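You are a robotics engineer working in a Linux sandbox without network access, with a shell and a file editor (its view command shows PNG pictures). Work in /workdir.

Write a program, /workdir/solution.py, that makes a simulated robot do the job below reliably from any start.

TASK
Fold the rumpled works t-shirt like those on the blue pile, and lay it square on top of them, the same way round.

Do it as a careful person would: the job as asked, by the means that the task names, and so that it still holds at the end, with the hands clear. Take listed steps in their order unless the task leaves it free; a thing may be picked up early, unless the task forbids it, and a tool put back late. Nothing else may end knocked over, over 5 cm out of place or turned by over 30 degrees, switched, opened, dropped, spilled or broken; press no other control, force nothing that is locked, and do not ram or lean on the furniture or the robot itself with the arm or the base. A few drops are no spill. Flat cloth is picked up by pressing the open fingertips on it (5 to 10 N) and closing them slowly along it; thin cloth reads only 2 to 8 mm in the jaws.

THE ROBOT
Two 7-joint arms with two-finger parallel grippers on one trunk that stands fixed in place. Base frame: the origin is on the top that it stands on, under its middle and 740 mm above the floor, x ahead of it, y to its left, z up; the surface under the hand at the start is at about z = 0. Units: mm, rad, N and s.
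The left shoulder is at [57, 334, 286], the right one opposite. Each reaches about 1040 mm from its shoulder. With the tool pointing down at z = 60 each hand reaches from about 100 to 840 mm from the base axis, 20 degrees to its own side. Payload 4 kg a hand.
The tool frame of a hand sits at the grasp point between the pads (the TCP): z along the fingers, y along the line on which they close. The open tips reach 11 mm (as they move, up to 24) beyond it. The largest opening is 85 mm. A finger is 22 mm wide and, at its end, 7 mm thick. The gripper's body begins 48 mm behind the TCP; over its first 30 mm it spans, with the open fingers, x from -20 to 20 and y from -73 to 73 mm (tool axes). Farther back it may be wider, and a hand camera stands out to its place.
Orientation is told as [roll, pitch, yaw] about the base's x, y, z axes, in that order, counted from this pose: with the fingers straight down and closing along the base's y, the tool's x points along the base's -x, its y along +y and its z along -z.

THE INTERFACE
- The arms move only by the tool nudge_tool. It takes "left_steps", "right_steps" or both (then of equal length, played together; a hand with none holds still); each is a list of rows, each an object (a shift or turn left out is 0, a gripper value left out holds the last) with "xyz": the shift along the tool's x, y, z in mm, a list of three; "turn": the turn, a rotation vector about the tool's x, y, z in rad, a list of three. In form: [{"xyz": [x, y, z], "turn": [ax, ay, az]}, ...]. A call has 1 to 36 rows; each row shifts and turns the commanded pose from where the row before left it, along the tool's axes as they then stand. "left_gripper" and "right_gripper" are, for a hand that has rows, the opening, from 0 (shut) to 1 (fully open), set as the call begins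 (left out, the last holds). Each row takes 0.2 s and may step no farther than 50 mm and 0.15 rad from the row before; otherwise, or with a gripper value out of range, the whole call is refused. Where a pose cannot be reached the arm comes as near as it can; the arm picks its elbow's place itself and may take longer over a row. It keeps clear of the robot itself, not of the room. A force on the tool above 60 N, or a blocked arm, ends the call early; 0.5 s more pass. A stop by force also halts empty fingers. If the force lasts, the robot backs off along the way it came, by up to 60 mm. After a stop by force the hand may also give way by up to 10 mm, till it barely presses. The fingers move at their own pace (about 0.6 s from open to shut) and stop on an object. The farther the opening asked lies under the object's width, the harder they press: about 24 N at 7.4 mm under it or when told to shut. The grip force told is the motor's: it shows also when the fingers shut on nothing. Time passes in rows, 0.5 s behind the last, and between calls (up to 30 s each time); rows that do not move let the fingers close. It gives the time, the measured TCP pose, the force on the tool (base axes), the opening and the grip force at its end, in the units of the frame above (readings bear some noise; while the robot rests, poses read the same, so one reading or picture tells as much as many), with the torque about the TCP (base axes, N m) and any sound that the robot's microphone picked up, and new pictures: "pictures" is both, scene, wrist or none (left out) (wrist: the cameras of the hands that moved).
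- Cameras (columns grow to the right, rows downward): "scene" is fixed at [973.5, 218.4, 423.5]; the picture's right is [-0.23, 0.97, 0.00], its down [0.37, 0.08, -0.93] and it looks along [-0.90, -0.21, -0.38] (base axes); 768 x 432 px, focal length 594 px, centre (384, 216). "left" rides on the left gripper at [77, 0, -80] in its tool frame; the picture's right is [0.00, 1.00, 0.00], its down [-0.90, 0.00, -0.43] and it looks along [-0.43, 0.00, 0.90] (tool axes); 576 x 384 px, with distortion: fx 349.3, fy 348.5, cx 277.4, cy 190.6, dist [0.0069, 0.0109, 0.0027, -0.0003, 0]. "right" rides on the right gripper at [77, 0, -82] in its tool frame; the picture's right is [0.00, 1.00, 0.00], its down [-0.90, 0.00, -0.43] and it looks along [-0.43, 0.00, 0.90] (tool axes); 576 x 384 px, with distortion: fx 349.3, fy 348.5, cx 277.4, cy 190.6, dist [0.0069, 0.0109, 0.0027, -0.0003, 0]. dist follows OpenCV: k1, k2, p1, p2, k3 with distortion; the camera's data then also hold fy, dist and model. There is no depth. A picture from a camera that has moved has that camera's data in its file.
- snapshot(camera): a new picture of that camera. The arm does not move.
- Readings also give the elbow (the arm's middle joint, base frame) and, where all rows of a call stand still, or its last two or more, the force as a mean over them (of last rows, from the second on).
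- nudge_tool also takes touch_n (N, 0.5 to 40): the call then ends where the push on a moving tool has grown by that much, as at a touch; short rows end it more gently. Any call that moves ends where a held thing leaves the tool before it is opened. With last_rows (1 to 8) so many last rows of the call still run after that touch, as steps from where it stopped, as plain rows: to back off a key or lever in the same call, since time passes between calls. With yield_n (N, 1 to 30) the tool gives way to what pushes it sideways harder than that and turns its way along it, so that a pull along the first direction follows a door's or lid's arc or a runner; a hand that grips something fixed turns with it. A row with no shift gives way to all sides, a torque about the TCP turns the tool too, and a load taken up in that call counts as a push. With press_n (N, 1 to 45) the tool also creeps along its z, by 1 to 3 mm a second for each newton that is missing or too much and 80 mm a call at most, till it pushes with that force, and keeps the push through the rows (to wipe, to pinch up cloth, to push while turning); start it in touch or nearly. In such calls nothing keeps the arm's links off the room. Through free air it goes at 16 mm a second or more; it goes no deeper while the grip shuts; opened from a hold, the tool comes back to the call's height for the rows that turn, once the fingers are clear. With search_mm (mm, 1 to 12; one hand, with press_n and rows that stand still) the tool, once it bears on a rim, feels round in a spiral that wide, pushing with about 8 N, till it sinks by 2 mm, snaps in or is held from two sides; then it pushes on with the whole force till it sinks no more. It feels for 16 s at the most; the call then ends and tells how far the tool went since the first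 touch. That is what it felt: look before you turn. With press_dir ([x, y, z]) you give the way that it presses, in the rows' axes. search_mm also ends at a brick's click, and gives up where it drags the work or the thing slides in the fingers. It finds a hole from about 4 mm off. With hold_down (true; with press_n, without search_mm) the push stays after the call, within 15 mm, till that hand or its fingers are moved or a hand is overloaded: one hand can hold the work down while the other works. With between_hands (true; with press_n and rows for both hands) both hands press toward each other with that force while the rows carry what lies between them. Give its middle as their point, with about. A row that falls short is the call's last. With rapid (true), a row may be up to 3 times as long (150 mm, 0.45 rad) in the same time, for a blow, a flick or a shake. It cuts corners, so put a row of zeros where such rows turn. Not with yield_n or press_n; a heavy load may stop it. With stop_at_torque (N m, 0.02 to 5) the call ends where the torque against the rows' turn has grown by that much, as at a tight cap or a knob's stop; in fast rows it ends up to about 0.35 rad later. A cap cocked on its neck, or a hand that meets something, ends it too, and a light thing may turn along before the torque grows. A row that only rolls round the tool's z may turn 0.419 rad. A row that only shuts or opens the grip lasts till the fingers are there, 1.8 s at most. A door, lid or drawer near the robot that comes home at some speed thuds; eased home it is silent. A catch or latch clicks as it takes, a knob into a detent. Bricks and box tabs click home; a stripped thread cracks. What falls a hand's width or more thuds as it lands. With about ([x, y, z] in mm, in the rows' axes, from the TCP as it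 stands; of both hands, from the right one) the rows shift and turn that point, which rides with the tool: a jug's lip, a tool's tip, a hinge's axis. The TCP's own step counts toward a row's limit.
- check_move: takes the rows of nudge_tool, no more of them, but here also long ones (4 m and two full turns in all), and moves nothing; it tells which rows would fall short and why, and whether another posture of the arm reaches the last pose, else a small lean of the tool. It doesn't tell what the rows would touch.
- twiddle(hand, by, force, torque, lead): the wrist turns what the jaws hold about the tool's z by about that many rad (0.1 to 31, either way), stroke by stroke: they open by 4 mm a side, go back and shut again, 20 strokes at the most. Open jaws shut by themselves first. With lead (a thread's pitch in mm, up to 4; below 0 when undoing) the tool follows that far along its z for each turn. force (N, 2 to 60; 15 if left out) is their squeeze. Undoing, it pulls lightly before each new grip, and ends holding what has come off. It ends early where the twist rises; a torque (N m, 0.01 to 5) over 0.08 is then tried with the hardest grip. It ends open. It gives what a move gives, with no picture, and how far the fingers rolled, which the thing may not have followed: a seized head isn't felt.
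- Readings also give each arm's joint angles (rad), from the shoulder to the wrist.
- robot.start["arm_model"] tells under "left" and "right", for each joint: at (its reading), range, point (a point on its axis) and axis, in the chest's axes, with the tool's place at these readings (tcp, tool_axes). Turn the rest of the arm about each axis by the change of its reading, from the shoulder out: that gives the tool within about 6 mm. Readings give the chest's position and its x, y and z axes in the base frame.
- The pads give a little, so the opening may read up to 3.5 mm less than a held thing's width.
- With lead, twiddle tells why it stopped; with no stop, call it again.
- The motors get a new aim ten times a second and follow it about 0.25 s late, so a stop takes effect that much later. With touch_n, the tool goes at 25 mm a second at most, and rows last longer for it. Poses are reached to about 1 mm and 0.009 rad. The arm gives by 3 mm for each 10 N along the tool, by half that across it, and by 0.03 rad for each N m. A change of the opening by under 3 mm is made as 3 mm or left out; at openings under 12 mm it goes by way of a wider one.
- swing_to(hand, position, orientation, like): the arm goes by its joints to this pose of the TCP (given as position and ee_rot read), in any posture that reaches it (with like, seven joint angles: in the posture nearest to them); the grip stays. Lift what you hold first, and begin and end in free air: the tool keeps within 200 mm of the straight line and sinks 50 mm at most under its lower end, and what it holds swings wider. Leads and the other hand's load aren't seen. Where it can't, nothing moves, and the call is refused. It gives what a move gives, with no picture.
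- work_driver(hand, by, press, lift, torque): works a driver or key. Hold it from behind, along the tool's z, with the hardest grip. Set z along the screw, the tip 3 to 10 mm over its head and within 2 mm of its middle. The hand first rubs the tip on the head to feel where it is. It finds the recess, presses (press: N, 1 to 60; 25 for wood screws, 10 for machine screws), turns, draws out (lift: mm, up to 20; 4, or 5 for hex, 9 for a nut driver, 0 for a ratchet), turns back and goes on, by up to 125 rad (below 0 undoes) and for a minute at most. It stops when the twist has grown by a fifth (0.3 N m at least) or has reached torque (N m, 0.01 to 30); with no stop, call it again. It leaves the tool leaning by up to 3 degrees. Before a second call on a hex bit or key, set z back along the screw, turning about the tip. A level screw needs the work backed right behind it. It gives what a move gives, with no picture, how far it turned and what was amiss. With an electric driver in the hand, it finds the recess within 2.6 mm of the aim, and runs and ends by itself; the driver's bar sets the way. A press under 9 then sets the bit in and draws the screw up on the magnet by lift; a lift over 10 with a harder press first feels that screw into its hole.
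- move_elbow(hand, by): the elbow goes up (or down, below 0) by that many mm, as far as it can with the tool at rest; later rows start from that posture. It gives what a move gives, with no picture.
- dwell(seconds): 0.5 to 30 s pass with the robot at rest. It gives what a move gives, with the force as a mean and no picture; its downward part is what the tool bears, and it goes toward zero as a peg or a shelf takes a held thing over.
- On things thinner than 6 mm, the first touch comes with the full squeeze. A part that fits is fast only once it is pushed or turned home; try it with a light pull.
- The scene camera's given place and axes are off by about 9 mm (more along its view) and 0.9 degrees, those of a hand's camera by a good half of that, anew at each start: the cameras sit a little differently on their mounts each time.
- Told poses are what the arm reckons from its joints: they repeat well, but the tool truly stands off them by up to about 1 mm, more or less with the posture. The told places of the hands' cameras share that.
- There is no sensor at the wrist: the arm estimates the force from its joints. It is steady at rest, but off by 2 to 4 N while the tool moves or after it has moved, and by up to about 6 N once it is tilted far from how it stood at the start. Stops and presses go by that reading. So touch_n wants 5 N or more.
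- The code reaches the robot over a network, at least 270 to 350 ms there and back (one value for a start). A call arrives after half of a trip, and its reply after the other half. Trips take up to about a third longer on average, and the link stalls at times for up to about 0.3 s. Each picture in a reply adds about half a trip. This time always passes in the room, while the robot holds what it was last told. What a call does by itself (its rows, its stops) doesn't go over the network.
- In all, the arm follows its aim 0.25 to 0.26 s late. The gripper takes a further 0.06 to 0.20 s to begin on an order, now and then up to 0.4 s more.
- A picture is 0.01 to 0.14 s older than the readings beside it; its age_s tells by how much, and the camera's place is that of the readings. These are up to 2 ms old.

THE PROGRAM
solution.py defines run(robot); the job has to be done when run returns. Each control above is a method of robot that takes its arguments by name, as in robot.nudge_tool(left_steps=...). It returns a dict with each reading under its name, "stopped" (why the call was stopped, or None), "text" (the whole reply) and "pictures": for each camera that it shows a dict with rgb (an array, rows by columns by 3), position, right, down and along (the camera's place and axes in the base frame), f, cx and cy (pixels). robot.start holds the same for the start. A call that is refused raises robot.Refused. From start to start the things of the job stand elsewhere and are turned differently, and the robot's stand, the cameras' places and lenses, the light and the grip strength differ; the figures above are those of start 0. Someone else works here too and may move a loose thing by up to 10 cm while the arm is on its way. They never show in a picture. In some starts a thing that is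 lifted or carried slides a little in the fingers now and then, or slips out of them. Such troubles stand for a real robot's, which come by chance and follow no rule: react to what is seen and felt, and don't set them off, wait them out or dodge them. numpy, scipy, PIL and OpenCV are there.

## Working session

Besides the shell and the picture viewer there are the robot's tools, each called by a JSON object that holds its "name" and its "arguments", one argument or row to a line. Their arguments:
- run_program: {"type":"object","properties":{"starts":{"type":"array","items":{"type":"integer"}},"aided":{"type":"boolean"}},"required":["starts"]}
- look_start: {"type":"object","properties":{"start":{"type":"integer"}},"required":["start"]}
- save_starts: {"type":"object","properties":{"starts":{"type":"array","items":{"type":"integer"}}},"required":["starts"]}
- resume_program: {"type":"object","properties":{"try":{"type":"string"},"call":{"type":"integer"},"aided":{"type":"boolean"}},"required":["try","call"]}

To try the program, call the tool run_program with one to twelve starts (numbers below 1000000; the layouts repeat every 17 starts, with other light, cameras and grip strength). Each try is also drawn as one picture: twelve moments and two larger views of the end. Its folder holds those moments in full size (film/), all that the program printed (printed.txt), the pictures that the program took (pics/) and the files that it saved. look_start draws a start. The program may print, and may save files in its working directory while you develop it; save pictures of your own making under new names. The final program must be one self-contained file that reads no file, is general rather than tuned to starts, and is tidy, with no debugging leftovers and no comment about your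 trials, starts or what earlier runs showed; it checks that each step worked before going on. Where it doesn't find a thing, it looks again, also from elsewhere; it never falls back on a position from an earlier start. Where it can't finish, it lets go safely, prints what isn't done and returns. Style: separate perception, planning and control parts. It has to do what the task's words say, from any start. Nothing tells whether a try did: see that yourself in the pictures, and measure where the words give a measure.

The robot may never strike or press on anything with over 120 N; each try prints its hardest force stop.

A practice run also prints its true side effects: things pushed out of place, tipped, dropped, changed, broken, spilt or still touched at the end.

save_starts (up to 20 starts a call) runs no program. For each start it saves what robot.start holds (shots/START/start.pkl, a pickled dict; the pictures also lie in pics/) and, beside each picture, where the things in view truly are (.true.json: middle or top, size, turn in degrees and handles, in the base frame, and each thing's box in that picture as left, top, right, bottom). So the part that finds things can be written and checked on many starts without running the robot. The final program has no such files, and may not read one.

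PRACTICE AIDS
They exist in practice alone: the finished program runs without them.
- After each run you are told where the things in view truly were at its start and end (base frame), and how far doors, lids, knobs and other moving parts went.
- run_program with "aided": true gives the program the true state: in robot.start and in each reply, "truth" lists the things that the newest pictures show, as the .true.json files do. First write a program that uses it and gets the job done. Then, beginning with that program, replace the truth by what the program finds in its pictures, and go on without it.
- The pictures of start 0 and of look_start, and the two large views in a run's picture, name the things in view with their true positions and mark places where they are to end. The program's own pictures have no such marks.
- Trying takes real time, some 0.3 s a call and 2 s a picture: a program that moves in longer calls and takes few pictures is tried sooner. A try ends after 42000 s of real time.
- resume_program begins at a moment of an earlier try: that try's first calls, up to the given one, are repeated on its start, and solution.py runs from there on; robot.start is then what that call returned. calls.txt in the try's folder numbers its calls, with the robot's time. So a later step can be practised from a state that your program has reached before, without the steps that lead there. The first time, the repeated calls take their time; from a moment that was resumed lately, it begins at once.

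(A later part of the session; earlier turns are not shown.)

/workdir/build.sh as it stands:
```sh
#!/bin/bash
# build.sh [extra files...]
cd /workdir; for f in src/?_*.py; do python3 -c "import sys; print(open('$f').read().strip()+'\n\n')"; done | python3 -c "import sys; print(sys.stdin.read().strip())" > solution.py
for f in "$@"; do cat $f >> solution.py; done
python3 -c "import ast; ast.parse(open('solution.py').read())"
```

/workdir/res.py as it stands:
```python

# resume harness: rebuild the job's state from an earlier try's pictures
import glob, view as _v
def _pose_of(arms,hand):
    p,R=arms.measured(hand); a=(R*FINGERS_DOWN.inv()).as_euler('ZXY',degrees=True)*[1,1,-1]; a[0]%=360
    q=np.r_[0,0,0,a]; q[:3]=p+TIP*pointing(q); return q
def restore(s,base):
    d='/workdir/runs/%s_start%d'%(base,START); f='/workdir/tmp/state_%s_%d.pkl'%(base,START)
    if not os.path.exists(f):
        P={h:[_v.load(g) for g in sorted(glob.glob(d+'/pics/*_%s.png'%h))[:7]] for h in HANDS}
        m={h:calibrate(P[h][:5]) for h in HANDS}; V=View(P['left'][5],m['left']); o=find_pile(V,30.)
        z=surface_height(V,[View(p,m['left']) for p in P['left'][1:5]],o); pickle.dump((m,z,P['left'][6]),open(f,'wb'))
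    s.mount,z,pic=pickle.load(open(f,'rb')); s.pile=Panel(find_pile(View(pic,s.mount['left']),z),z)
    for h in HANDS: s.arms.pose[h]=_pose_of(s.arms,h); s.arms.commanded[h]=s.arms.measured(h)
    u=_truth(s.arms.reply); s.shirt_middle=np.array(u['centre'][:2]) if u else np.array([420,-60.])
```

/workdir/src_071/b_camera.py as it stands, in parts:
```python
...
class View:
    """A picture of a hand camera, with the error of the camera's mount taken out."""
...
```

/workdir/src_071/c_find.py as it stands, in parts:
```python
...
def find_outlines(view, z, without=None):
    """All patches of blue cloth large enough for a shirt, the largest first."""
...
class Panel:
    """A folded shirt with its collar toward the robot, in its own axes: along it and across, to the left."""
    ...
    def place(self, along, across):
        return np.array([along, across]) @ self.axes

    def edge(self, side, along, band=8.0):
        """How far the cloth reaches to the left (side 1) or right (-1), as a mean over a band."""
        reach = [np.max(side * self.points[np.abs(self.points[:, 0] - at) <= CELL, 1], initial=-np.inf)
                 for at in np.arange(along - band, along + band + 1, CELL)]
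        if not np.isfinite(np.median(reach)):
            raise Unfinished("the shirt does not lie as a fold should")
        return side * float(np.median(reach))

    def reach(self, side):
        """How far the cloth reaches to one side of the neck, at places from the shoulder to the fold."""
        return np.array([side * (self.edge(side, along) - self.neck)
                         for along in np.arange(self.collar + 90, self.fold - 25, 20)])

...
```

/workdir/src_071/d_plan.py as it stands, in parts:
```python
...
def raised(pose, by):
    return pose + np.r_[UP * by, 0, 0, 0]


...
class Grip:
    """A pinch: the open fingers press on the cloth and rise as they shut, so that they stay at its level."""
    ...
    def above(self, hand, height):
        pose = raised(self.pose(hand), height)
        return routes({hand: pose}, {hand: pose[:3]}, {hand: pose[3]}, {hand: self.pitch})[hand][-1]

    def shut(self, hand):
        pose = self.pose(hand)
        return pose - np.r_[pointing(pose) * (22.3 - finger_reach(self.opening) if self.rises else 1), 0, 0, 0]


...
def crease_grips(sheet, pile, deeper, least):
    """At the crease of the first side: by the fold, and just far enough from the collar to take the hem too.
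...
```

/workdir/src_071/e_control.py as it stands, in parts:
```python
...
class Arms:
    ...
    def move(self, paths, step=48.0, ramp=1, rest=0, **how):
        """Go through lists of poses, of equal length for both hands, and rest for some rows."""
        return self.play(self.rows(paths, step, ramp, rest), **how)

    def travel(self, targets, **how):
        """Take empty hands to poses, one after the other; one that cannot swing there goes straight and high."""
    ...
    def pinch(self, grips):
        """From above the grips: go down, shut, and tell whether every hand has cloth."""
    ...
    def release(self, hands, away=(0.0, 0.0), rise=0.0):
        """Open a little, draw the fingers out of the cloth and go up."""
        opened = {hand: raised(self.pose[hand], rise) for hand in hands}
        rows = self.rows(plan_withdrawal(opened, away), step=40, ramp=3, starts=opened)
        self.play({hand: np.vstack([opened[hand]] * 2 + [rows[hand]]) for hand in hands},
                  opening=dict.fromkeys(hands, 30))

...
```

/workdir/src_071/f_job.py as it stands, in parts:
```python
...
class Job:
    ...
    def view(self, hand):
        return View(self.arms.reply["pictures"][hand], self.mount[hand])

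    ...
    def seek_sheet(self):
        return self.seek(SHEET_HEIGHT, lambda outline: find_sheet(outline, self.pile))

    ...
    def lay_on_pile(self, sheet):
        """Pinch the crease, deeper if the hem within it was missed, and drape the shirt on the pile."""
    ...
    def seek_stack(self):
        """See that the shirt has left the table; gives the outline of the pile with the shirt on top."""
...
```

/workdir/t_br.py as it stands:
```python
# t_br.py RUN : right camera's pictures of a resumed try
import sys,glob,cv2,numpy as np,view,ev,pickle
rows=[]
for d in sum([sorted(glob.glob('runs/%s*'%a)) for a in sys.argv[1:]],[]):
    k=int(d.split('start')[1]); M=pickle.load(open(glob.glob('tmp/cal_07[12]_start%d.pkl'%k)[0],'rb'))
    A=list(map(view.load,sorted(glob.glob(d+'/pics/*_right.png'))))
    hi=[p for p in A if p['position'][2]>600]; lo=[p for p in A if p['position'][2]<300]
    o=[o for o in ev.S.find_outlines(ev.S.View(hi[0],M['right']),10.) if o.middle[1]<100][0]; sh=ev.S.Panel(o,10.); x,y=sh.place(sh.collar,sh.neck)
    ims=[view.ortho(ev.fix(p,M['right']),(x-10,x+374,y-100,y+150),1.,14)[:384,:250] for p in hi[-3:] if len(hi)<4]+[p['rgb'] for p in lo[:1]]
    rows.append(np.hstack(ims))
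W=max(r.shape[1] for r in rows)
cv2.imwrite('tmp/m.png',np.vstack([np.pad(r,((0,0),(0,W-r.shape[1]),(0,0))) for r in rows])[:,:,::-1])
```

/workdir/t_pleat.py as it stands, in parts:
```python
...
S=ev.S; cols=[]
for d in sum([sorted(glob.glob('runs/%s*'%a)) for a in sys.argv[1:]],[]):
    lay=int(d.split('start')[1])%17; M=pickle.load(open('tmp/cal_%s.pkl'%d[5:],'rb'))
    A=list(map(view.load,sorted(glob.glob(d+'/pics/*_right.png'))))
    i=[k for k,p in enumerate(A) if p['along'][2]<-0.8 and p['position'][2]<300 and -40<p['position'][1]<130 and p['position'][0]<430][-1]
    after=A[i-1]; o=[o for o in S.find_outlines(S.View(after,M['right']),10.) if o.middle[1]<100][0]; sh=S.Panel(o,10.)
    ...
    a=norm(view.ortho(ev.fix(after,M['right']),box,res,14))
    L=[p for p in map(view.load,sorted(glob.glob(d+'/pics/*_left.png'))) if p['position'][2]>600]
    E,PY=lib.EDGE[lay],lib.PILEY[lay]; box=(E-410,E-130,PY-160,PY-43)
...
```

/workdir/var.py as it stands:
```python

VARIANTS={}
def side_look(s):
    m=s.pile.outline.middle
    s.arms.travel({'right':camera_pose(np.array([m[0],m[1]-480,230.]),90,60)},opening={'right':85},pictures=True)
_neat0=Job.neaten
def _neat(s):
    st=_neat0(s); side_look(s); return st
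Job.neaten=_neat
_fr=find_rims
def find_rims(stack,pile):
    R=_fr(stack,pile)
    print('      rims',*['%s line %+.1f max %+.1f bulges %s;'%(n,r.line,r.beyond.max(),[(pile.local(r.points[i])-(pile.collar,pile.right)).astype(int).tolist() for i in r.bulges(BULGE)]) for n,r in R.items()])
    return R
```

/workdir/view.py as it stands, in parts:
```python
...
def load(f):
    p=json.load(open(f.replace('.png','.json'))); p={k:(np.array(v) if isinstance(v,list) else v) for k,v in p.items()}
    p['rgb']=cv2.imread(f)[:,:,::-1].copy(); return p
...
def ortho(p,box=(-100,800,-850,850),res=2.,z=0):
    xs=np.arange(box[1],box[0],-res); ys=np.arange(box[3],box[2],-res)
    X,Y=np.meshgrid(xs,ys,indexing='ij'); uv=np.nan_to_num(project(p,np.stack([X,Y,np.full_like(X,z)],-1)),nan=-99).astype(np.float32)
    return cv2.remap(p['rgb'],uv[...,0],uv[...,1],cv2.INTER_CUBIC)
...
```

View /workdir/tmp/m.png

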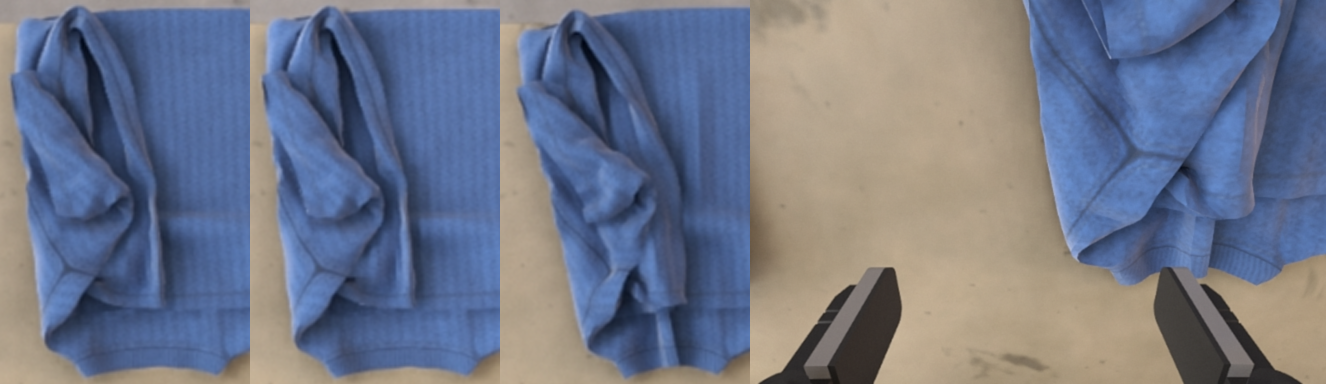

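```bash
cd /workdir && cat > x15.py <<'EOF'

X=dict(along=135,inset=70,by=45,level=19,opening=70,up=12,drape=False)
def close_look(s,sheet):
    g=crease_grips(sheet,s.pile,0,0)['right']
    s.arms.travel({'right':g.above('right',100)},opening={'right':85},pictures=True)
def _do(s):
    restore(s,'071' if START<432 else '072'); A=s.arms; sheet=s.seek_sheet(); print(X)
    al=sheet.collar+X['along']; e=sheet.edge(1,al)
    g=Grip(sheet.place(al,e-X['inset']),180+sheet.heading,X['opening'],X['level'])
    A.travel({'right':g.above('right',100)},opening={'right':X['opening']})
    print('pinch',A.pinch({'right':g}))
    p=g.shut('right'); d=np.r_[-sheet.axes[1],0,0,0,0]
    A.move({'right':[raised(p+0.3*X['by']*d,X['up']),raised(p+X['by']*d,X['up']/2)]},step=25,ramp=2)
    A.release(['right'])
    close_look(s,sheet)
    sheet=s.seek_sheet(); print(sheet.reach(1))
    if X['drape']: s.lay_on_pile(sheet); s.seek_stack()
Job.do=_do
EOF
./build.sh dev.py var.py res.py x15.py
```

```text
(no output)
```

{"name": "resume_program", "arguments": {
  "try": "071_start423",
  "call": 46
}}

```text
start 423: the program ran to its end; ended at 183 s after 15 calls; force stops 0; side effects: none; picture: runs/074_start423/film.png
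truly, at the start (base frame, mm): works t-shirt middle [359.0, -67.0, 12.0], its own corners (two of the hem, then the upper outer ends) [[323.0, 150.0, 2.0], [262.0, -344.0, 2.0], [407.0, -87.0, 34.0], [507.0, -84.0, 28.0]], the middle of its top edge [179.0, 43.0, 2.0], 37% lying open; folded works t-shirt middle [377.0, 374.0, 29.0], turned 91.0 degrees; folded works t-shirt middle [359.0, 369.0, 9.0], turned 89.0 degrees
truly, at the end (base frame, mm): works t-shirt middle [434.0, -110.0, 13.0], its own corners (two of the hem, then the upper outer ends) [[293.0, -105.0, 10.0], [302.0, -294.0, 7.0], [418.0, -300.0, 1.0], [388.0, -56.0, 46.0]], the middle of its top edge [234.0, -73.0, 2.0], 35% lying open
Done: the shirt lies folded on the pile.
```

```bash
cd /workdir && cat runs/074_start423/log.txt | cut -c1-200 | tail -22; python3 t_br.py 074
```

```text
2 seek.travel[0] t=155.9 16:00:24  | l [279, 374, 566] F0 w84.8 | r [285, -60, 564] F0 w85.2
3 seek.travel.move.play[2] t=157.1 16:00:27  | l [279, 374, 566] F0 w84.8 | r [285, -60, 564] F0 w85.2
      panel z30 deg 0.9 collar 207 fold 561 len 354 left 504 right 230 w 274 neck 364 logo [443.4 367.6] full 0.94 True
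      panel z10 deg 0.4 collar 232 fold 597 len 365 left 65 right -293 w 358 neck -65 logo None full 0.83 True
{'along': 135, 'inset': 70, 'by': 45, 'level': 19, 'opening': 70, 'up': 12, 'drape': False}
4 [0] t=161.3 16:00:32  | l [279, 374, 566] F0 w84.8 | r [367, -16, 135] F0 w85.2
5 move.play[2] t=162.9 16:00:35  | l [279, 374, 566] F0 w84.8 | r [367, -16, 135] F0 w70.4
6 press[5] t=164.7 16:00:51  | l [279, 374, 566] F0 w84.8 | r [366, -16, 35] F3 w70.4
7 press[1] t=167.4 16:02:03  | l [279, 374, 566] F0 w84.8 | r [368, -17, 36] F3 w16.0
8 press[1] t=168.9 16:02:38  | l [279, 374, 566] F0 w84.8 | r [367, -16, 41] F1 w7.2
pinch True
9 play[4] t=170.5 16:03:10  | l [279, 374, 566] F0 w84.8 | r [367, -61, 47] F0 w7.2
10 play[7] t=173.1 16:03:51  | l [279, 374, 566] F0 w84.8 | r [367, -61, 138] F-1 w30.4
11 [0] t=174.7 16:03:55  | l [279, 374, 566] F0 w84.8 | r [315, 30, 125] F1 w30.4
12 move.play[2] t=176.5 16:03:58  | l [279, 374, 566] F0 w84.8 | r [315, 30, 125] F1 w85.2
13 seek.travel[0] t=177.7 16:03:59  | l [279, 374, 566] F0 w84.8 | r [315, 30, 125] F1 w85.2
14 seek.travel[0] t=181.5 16:04:03  | l [279, 374, 566] F0 w84.8 | r [284, -138, 564] F1 w85.2
15 seek.travel.move.play[2] t=182.7 16:04:05  | l [279, 374, 566] F0 w84.8 | r [284, -137, 564] F1 w85.2
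      panel z30 deg 0.9 collar 207 fold 561 len 354 left 504 right 230 w 274 neck 364 logo [443.5 367.6] full 0.94 True
      panel z10 deg 1.8 collar 226 fold 591 len 365 left 41 right -307 w 348 neck -80 logo None full 0.81 True
[ 86.4  85.8  85.3  88.7  93.7  97.2 100.4 104.  107.5 110.9 114.3 117.7 121.1]
Done: the shirt lies folded on the pile.
```

View /workdir/tmp/m.png

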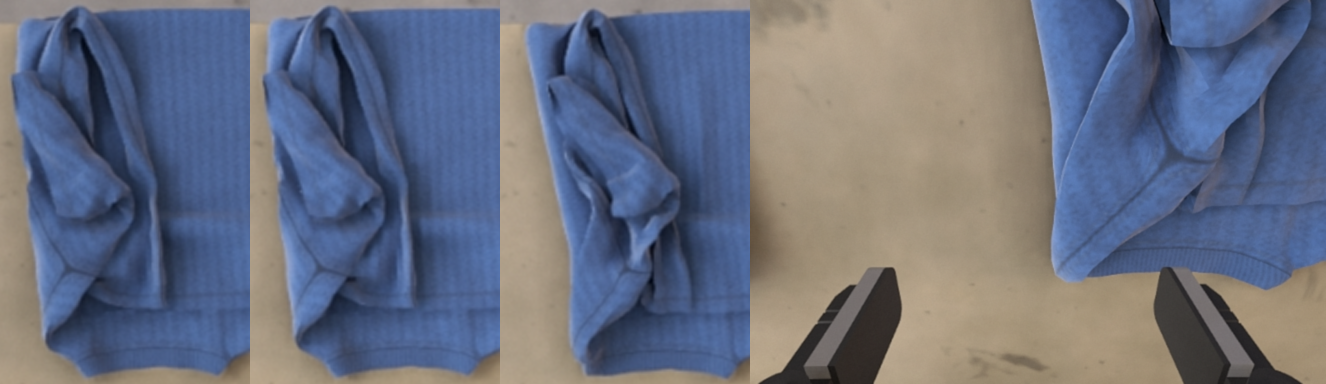

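```bash
cd /workdir && sed -i 's/^X=dict.*/X=dict(along=135,inset=62,by=6,level=19,opening=64,up=4,drape=True)/' x15.py && ./build.sh dev.py var.py res.py x15.py
```

```text
(no output)
```

{"name": "resume_program", "arguments": {
  "try": "071_start423",
  "call": 46
}}

```text
start 423: the program ran to its end; ended at 224 s after 30 calls; force stops 0; side effects: none; picture: runs/075_start423/film.png
truly, at the start (base frame, mm): works t-shirt middle [359.0, -67.0, 12.0], its own corners (two of the hem, then the upper outer ends) [[323.0, 150.0, 2.0], [262.0, -344.0, 2.0], [407.0, -87.0, 34.0], [507.0, -84.0, 28.0]], the middle of its top edge [179.0, 43.0, 2.0], 37% lying open; folded works t-shirt middle [377.0, 374.0, 29.0], turned 91.0 degrees; folded works t-shirt middle [359.0, 369.0, 9.0], turned 89.0 degrees
truly, at the end (base frame, mm): works t-shirt middle [387.0, 369.0, 52.0], its own corners (two of the hem, then the upper outer ends) [[255.0, 362.0, 41.0], [233.0, 418.0, 41.0], [337.0, 336.0, 40.0], [388.0, 381.0, 53.0]], the middle of its top edge [194.0, 366.0, 41.0], 29% lying open
Done: the shirt lies folded on the pile.
```

```bash
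cd /workdir && cat runs/075_start423/log.txt | cut -c1-200 | grep -v travel | tail -32
cat > t_br.py <<'EOF'
# t_br.py RUN : before, after, close, and the end of a resumed try
import sys,glob,cv2,numpy as np,view,ev,pickle,lib
rows=[]
for d in sum([sorted(glob.glob('runs/%s*'%a)) for a in sys.argv[1:]],[]):
    k=int(d.split('start')[1]); M=pickle.load(open(glob.glob('tmp/cal_07[12]_start%d.pkl'%k)[0],'rb'))
    A=list(map(view.load,sorted(glob.glob(d+'/pics/*_right.png'))))
    hi=[p for p in A if p['position'][2]>600]; lo=[p for p in A if p['position'][2]<300]
    o=[o for o in ev.S.find_outlines(ev.S.View(hi[0],M['right']),10.) if o.middle[1]<100][0]; sh=ev.S.Panel(o,10.); x,y=sh.place(sh.collar,sh.neck)
    ims=[view.ortho(ev.fix(p,M['right']),(x-10,x+374,y-100,y+150),1.,14)[:384,:250] for p in hi[1:3]]+[p['rgb'] for p in lo[:1]]
    L=[p for p in map(view.load,sorted(glob.glob(d+'/pics/*_left.png'))) if p['position'][2]>600]
    E,PY=lib.EDGE[k%17],lib.PILEY[k%17]
    ims.append(view.ortho(ev.fix(L[-1],M['left']),(E-410,E-10,PY-165,PY+165),1.04,52)[:384,:316])
    r=np.hstack(ims).copy(); cv2.putText(r,d[5:],(3,378),0,0.5,(255,0,0),1); rows.append(r)
W=max(r.shape[1] for r in rows)
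cv2.imwrite('tmp/m.png',np.vstack([np.pad(r,((0,0),(0,W-r.shape[1]),(0,0))) for r in rows])[:,:,::-1])
EOF
python3 t_br.py 075
```

```text
      panel z30 deg 1.0 collar 207 fold 561 len 354 left 503 right 229 w 274 neck 364 logo [444.1 367.1] full 0.95 True
      panel z30 deg 0.9 collar 207 fold 561 len 354 left 504 right 230 w 274 neck 364 logo [443.4 367.6] full 0.94 True
      panel z10 deg 0.4 collar 232 fold 597 len 365 left 65 right -294 w 358 neck -65 logo None full 0.83 True
{'along': 135, 'inset': 62, 'by': 6, 'level': 19, 'opening': 64, 'up': 4, 'drape': True}
4 [0] t=161.3 16:05:23  | l [279, 374, 566] F0 w84.8 | r [367, -9, 136] F0 w85.2
5 move.play[2] t=162.9 16:05:26  | l [279, 374, 566] F0 w84.8 | r [367, -8, 136] F0 w64.4
6 press[5] t=164.7 16:05:40  | l [279, 374, 566] F0 w84.8 | r [367, -8, 36] F3 w64.4
7 press[1] t=166.7 16:06:22  | l [279, 374, 566] F0 w84.8 | r [367, -8, 37] F2 w17.6
8 press[1] t=168.1 16:06:53  | l [279, 374, 566] F0 w84.8 | r [367, -8, 41] F1 w4.4
pinch True
9 play[1] t=169.1 16:07:13  | l [279, 374, 566] F0 w84.8 | r [367, -14, 44] F1 w4.4
10 play[7] t=171.5 16:07:44  | l [279, 374, 566] F0 w84.8 | r [367, -14, 134] F0 w30.4
11 [0] t=173.0 16:07:45  | l [279, 374, 566] F0 w84.8 | r [314, 30, 125] F0 w30.4
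12 move.play[2] t=174.6 16:07:48  | l [279, 374, 566] F0 w84.8 | r [315, 30, 126] F0 w85.2
      panel z30 deg 0.9 collar 207 fold 561 len 354 left 504 right 230 w 274 neck 364 logo [443.4 367.5] full 0.94 True
      panel z10 deg 0.5 collar 232 fold 597 len 365 left 63 right -295 w 358 neck -65 logo None full 0.83 True
[106.2 106.1 107.9 107.8 111.6 115.4 119.2 121.1 124.9 128.6 130.4 130.3 128.1]
19 take.pinch.press[5] t=193.9 16:08:22  | l [565, 50, 29] F6 w56.8 | r [315, 26, 29] F8 w56.8
20 take.pinch.press[1] t=195.3 16:08:49  | l [566, 48, 33] F9 w19.2 | r [316, 27, 32] F15 w19.6
21 take.pinch.press[1] t=196.8 16:09:26  | l [566, 51, 34] F8 w7.2 | r [316, 28, 33] F12 w8.4
22 try_hold.carry.move.play[3] t=198.2 16:10:04  | l [565, 52, 58] F0 w6.8 | r [314, 26, 59] F0 w8.0
23 lay.carry.move.play[10] t=201.0 16:10:57  | l [562, 61, 400] F-2 w6.8 | r [314, 18, 384] F0 w8.0
24 lay.carry.move.play[14] t=204.6 16:11:56  | l [510, 335, 554] F0 w6.8 | r [273, 301, 526] F-1 w7.6
25 lay.carry.move.play[9] t=207.2 16:12:39  | l [515, 482, 329] F0 w6.4 | r [272, 461, 297] F1 w7.6
26 lay.carry.move.play[10] t=210.0 16:13:36  | l [522, 227, 66] F0 w6.8 | r [272, 247, 66] F3 w7.6
27 lay.release.play[7] t=212.2 16:14:16  | l [523, 196, 172] F0 w29.6 | r [272, 216, 172] F-2 w29.6
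Done: the shirt lies folded on the pile.
```

View /workdir/tmp/m.png

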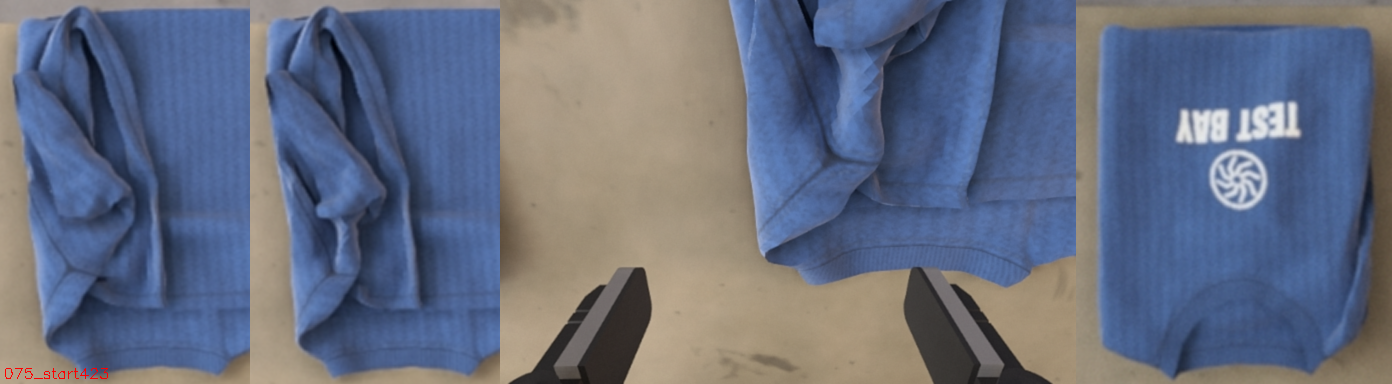

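```bash
cd /workdir && sed -i 's/^X=dict.*/X=dict(along=135,inset=62,by=22,level=19,opening=64,up=4,drape=True)/' x15.py && ./build.sh dev.py var.py res.py x15.py; for s in 071_start424 072_start433; do echo $s; sed -n 42,50p runs/$s/calls.txt | tr '\n' ';'; echo; done
```

```text
071_start424
42 143.2 s nudge_tool;43 146.0 s nudge_tool;44 150.7 s swing_to;45 155.5 s swing_to;46 157.3 s nudge_tool;47 164.4 s swing_to;48 168.4 s swing_to;49 169.7 s nudge_tool;50 172.2 s nudge_tool;
072_start433
42 138.3 s nudge_tool;43 139.9 s nudge_tool;44 141.5 s nudge_tool;45 144.5 s nudge_tool;46 147.2 s nudge_tool;47 151.6 s swing_to;48 156.3 s swing_to;49 158.1 s nudge_tool;50 164.9 s swing_to;
```

{"name": "resume_program", "arguments": {
  "try": "071_start423",
  "call": 46
}}

```text
start 423: the program ran to its end; ended at 228 s after 30 calls; force stops 0; side effects: none; picture: runs/076_start423/film.png
truly, at the start (base frame, mm): works t-shirt middle [359.0, -67.0, 12.0], its own corners (two of the hem, then the upper outer ends) [[323.0, 150.0, 2.0], [262.0, -344.0, 2.0], [407.0, -87.0, 34.0], [507.0, -84.0, 28.0]], the middle of its top edge [179.0, 43.0, 2.0], 37% lying open; folded works t-shirt middle [377.0, 374.0, 29.0], turned 91.0 degrees; folded works t-shirt middle [359.0, 369.0, 9.0], turned 89.0 degrees
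truly, at the end (base frame, mm): works t-shirt middle [389.0, 375.0, 52.0], its own corners (two of the hem, then the upper outer ends) [[263.0, 379.0, 41.0], [240.0, 423.0, 41.0], [347.0, 336.0, 46.0], [350.0, 405.0, 52.0]], the middle of its top edge [200.0, 376.0, 41.0], 28% lying open
Done: the shirt lies folded on the pile.
```

{"name": "resume_program", "arguments": {
  "try": "072_start437",
  "call": 46
}}

```text
start 437: the program ran to its end; ended at 244 s after 30 calls; force stops 0; side effects: none; picture: runs/077_start437/film.png
truly, at the start (base frame, mm): works t-shirt middle [347.0, 38.0, 12.0], its own corners (two of the hem, then the upper outer ends) [[217.0, 216.0, 2.0], [383.0, -253.0, 2.0], [398.0, 41.0, 34.0], [486.0, 89.0, 28.0]], the middle of its top edge [137.0, 56.0, 2.0], 37% lying open; folded works t-shirt middle [427.0, 474.0, 29.0], turned 91.0 degrees; folded works t-shirt middle [409.0, 469.0, 9.0], turned 89.0 degrees
truly, at the end (base frame, mm): works t-shirt middle [446.0, 478.0, 53.0], its own corners (two of the hem, then the upper outer ends) [[318.0, 480.0, 41.0], [316.0, 515.0, 41.0], [410.0, 446.0, 40.0], [398.0, 509.0, 46.0]], the middle of its top edge [252.0, 484.0, 41.0], 27% lying open
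Done: the shirt lies folded on the pile.
```

{"name": "resume_program", "arguments": {
  "try": "072_start433",
  "call": 46
}}

```text
start 433: the program ran to its end; ended at 235 s after 30 calls; force stops 0; side effects: none; picture: runs/078_start433/film.png
truly, at the start (base frame, mm): works t-shirt middle [492.0, -51.0, 12.0], its own corners (two of the hem, then the upper outer ends) [[408.0, 153.0, 2.0], [459.0, -342.0, 2.0], [542.0, -60.0, 34.0], [639.0, -34.0, 28.0]], the middle of its top edge [292.0, 17.0, 2.0], 36% lying open; folded works t-shirt middle [477.0, 424.0, 29.0], turned 91.0 degrees; folded works t-shirt middle [459.0, 419.0, 9.0], turned 89.0 degrees
truly, at the end (base frame, mm): works t-shirt middle [492.0, 427.0, 53.0], its own corners (two of the hem, then the upper outer ends) [[354.0, 434.0, 41.0], [359.0, 458.0, 41.0], [467.0, 376.0, 40.0], [432.0, 466.0, 50.0]], the middle of its top edge [301.0, 423.0, 41.0], 27% lying open
Done: the shirt lies folded on the pile.
```

```bash
cd /workdir; grep -h -A1 "panel z10\|pinch T\|pinch F" runs/07[678]*/log.txt | grep -v "^--" | cut -c1-150; python3 t_br.py 076 077 078
```

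```text
      panel z10 deg 0.4 collar 232 fold 597 len 365 left 65 right -293 w 358 neck -65 logo None full 0.83 True
{'along': 135, 'inset': 62, 'by': 22, 'level': 19, 'opening': 64, 'up': 4, 'drape': True}
pinch True
9 play[2] t=170.0 16:17:23  | l [279, 374, 566] F0 w84.8 | r [367, -30, 43] F0 w6.0
      panel z10 deg 0.7 collar 230 fold 596 len 365 left 61 right -297 w 358 neck -70 logo None full 0.83 True
[102.  101.7 101.5 105.2 108.9 112.7 116.4 120.2 124.  127.5 129.4 131.1 130.9]
      panel z10 deg 1.4 collar 237 fold 607 len 370 left 66 right -290 w 356 neck -57 logo None full 0.84 True
{'along': 135, 'inset': 62, 'by': 22, 'level': 19, 'opening': 64, 'up': 4, 'drape': True}
pinch True
9 play[2] t=185.4 16:53:15  | l [293, 475, 564] F0 w85.2 | r [373, -20, 44] F0 w4.8
      panel z10 deg 3.0 collar 233 fold 604 len 371 left 46 right -308 w 355 neck -73 logo None full 0.82 True
[ 97.6  96.5  97.5  98.5 101.6 105.9 109.  112.  114.8 116.6 119.  120.3 119. ]
      panel z10 deg 0.0 collar 242 fold 612 len 370 left 72 right -262 w 334 neck -40 logo None full 0.85 True
{'along': 135, 'inset': 62, 'by': 22, 'level': 19, 'opening': 64, 'up': 4, 'drape': True}
pinch True
9 play[2] t=176.8 17:25:03  | l [342, 423, 564] F0 w84.7 | r [377, -12, 43] F0 w4.8
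      panel z10 deg 1.7 collar 239 fold 609 len 370 left 54 right -280 w 333 neck -55 logo None full 0.84 True
[ 97.4  98.8 100.3 101.6 103.4 106.6 108.2 109.5 110.9 112.2 111.7 109.2 108.6]
```

View /workdir/tmp/m.png

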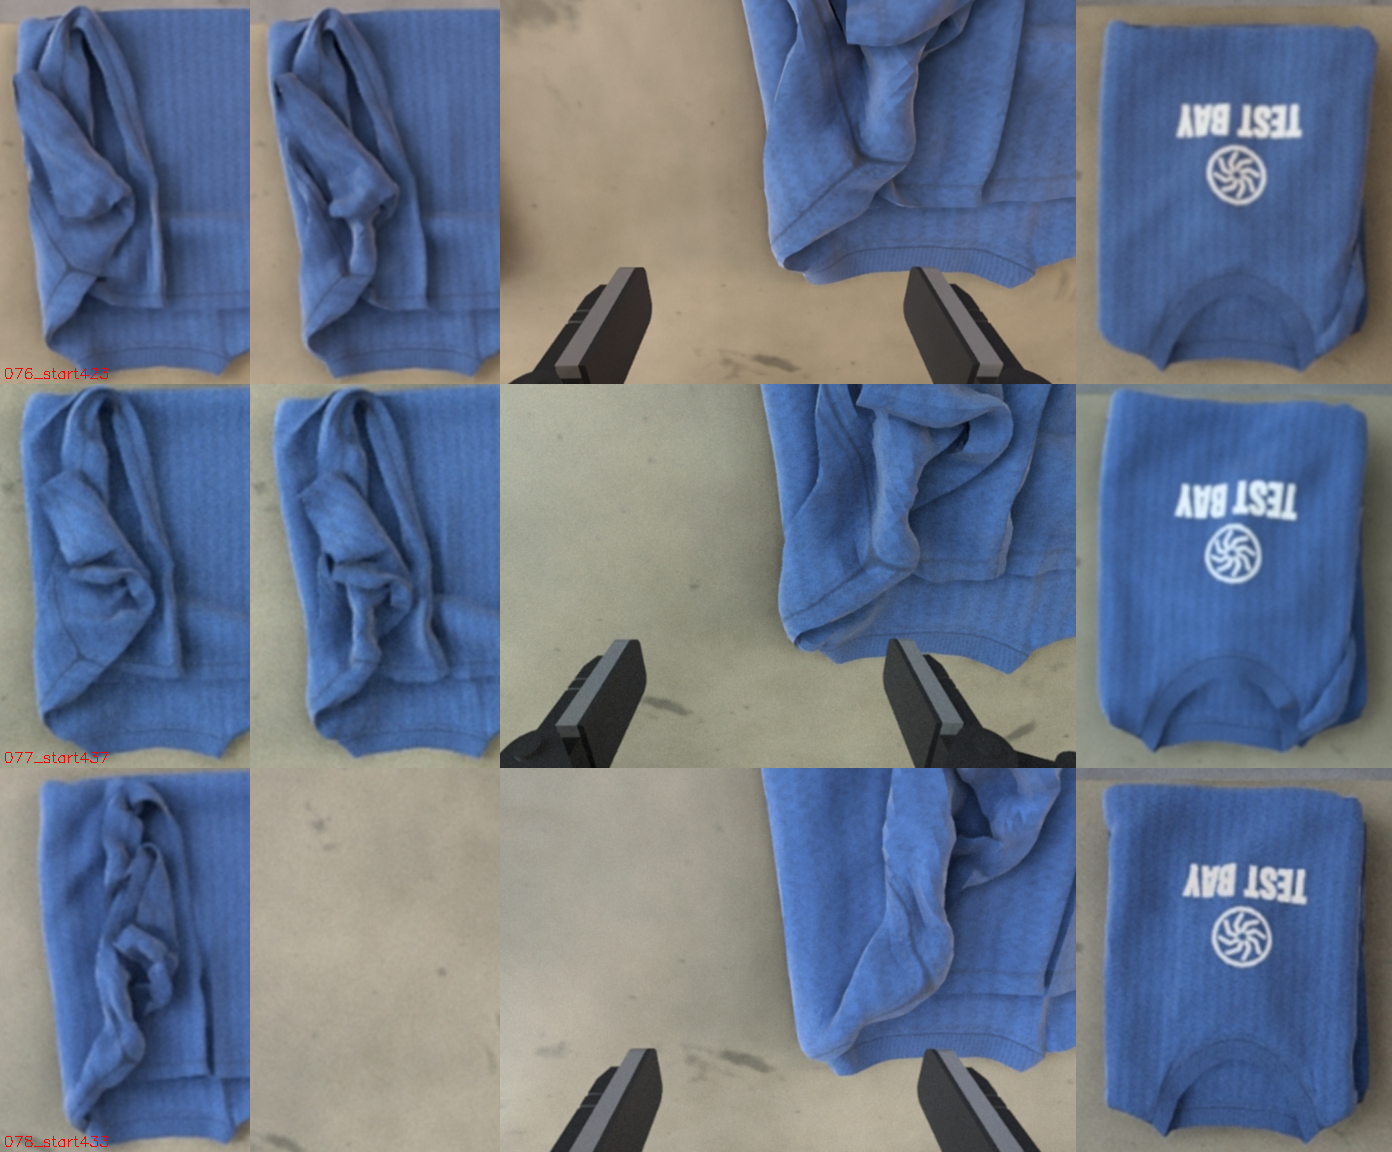

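```bash
cd /workdir && ./build.sh && cmp solution.py solution_071.py && cmp solution.py runs/072_start443/solution.py && cmp solution.py runs/071_start420/solution.py && echo "identical to the version of runs 071 and 072"; grep -n "^import\|^from" solution.py; grep -nE "open\(|pickle|truth|/workdir|development|sys\.|os\." solution.py; python3 -c "
import runpy; m=runpy.run_path('solution.py'); print(m['run'])"; ls runs | tail -8; cat tmp/ev071.txt tmp/ev072.txt | grep -c "turned.*turned"
```

```text
identical to the version of runs 071 and 072
12:from dataclasses import dataclass
13:from itertools import combinations
15:import cv2
16:import numpy as np
17:from scipy.optimize import least_squares
18:from scipy.spatial.transform import Rotation
271:def side_is_open(sheet):
1083:            if not side_is_open(sheet):
<function run at 0x7ff5fd86f100>
072_start442
072_start443
073_start423
074_start423
075_start423
076_start423
077_start437
078_start433
2
```

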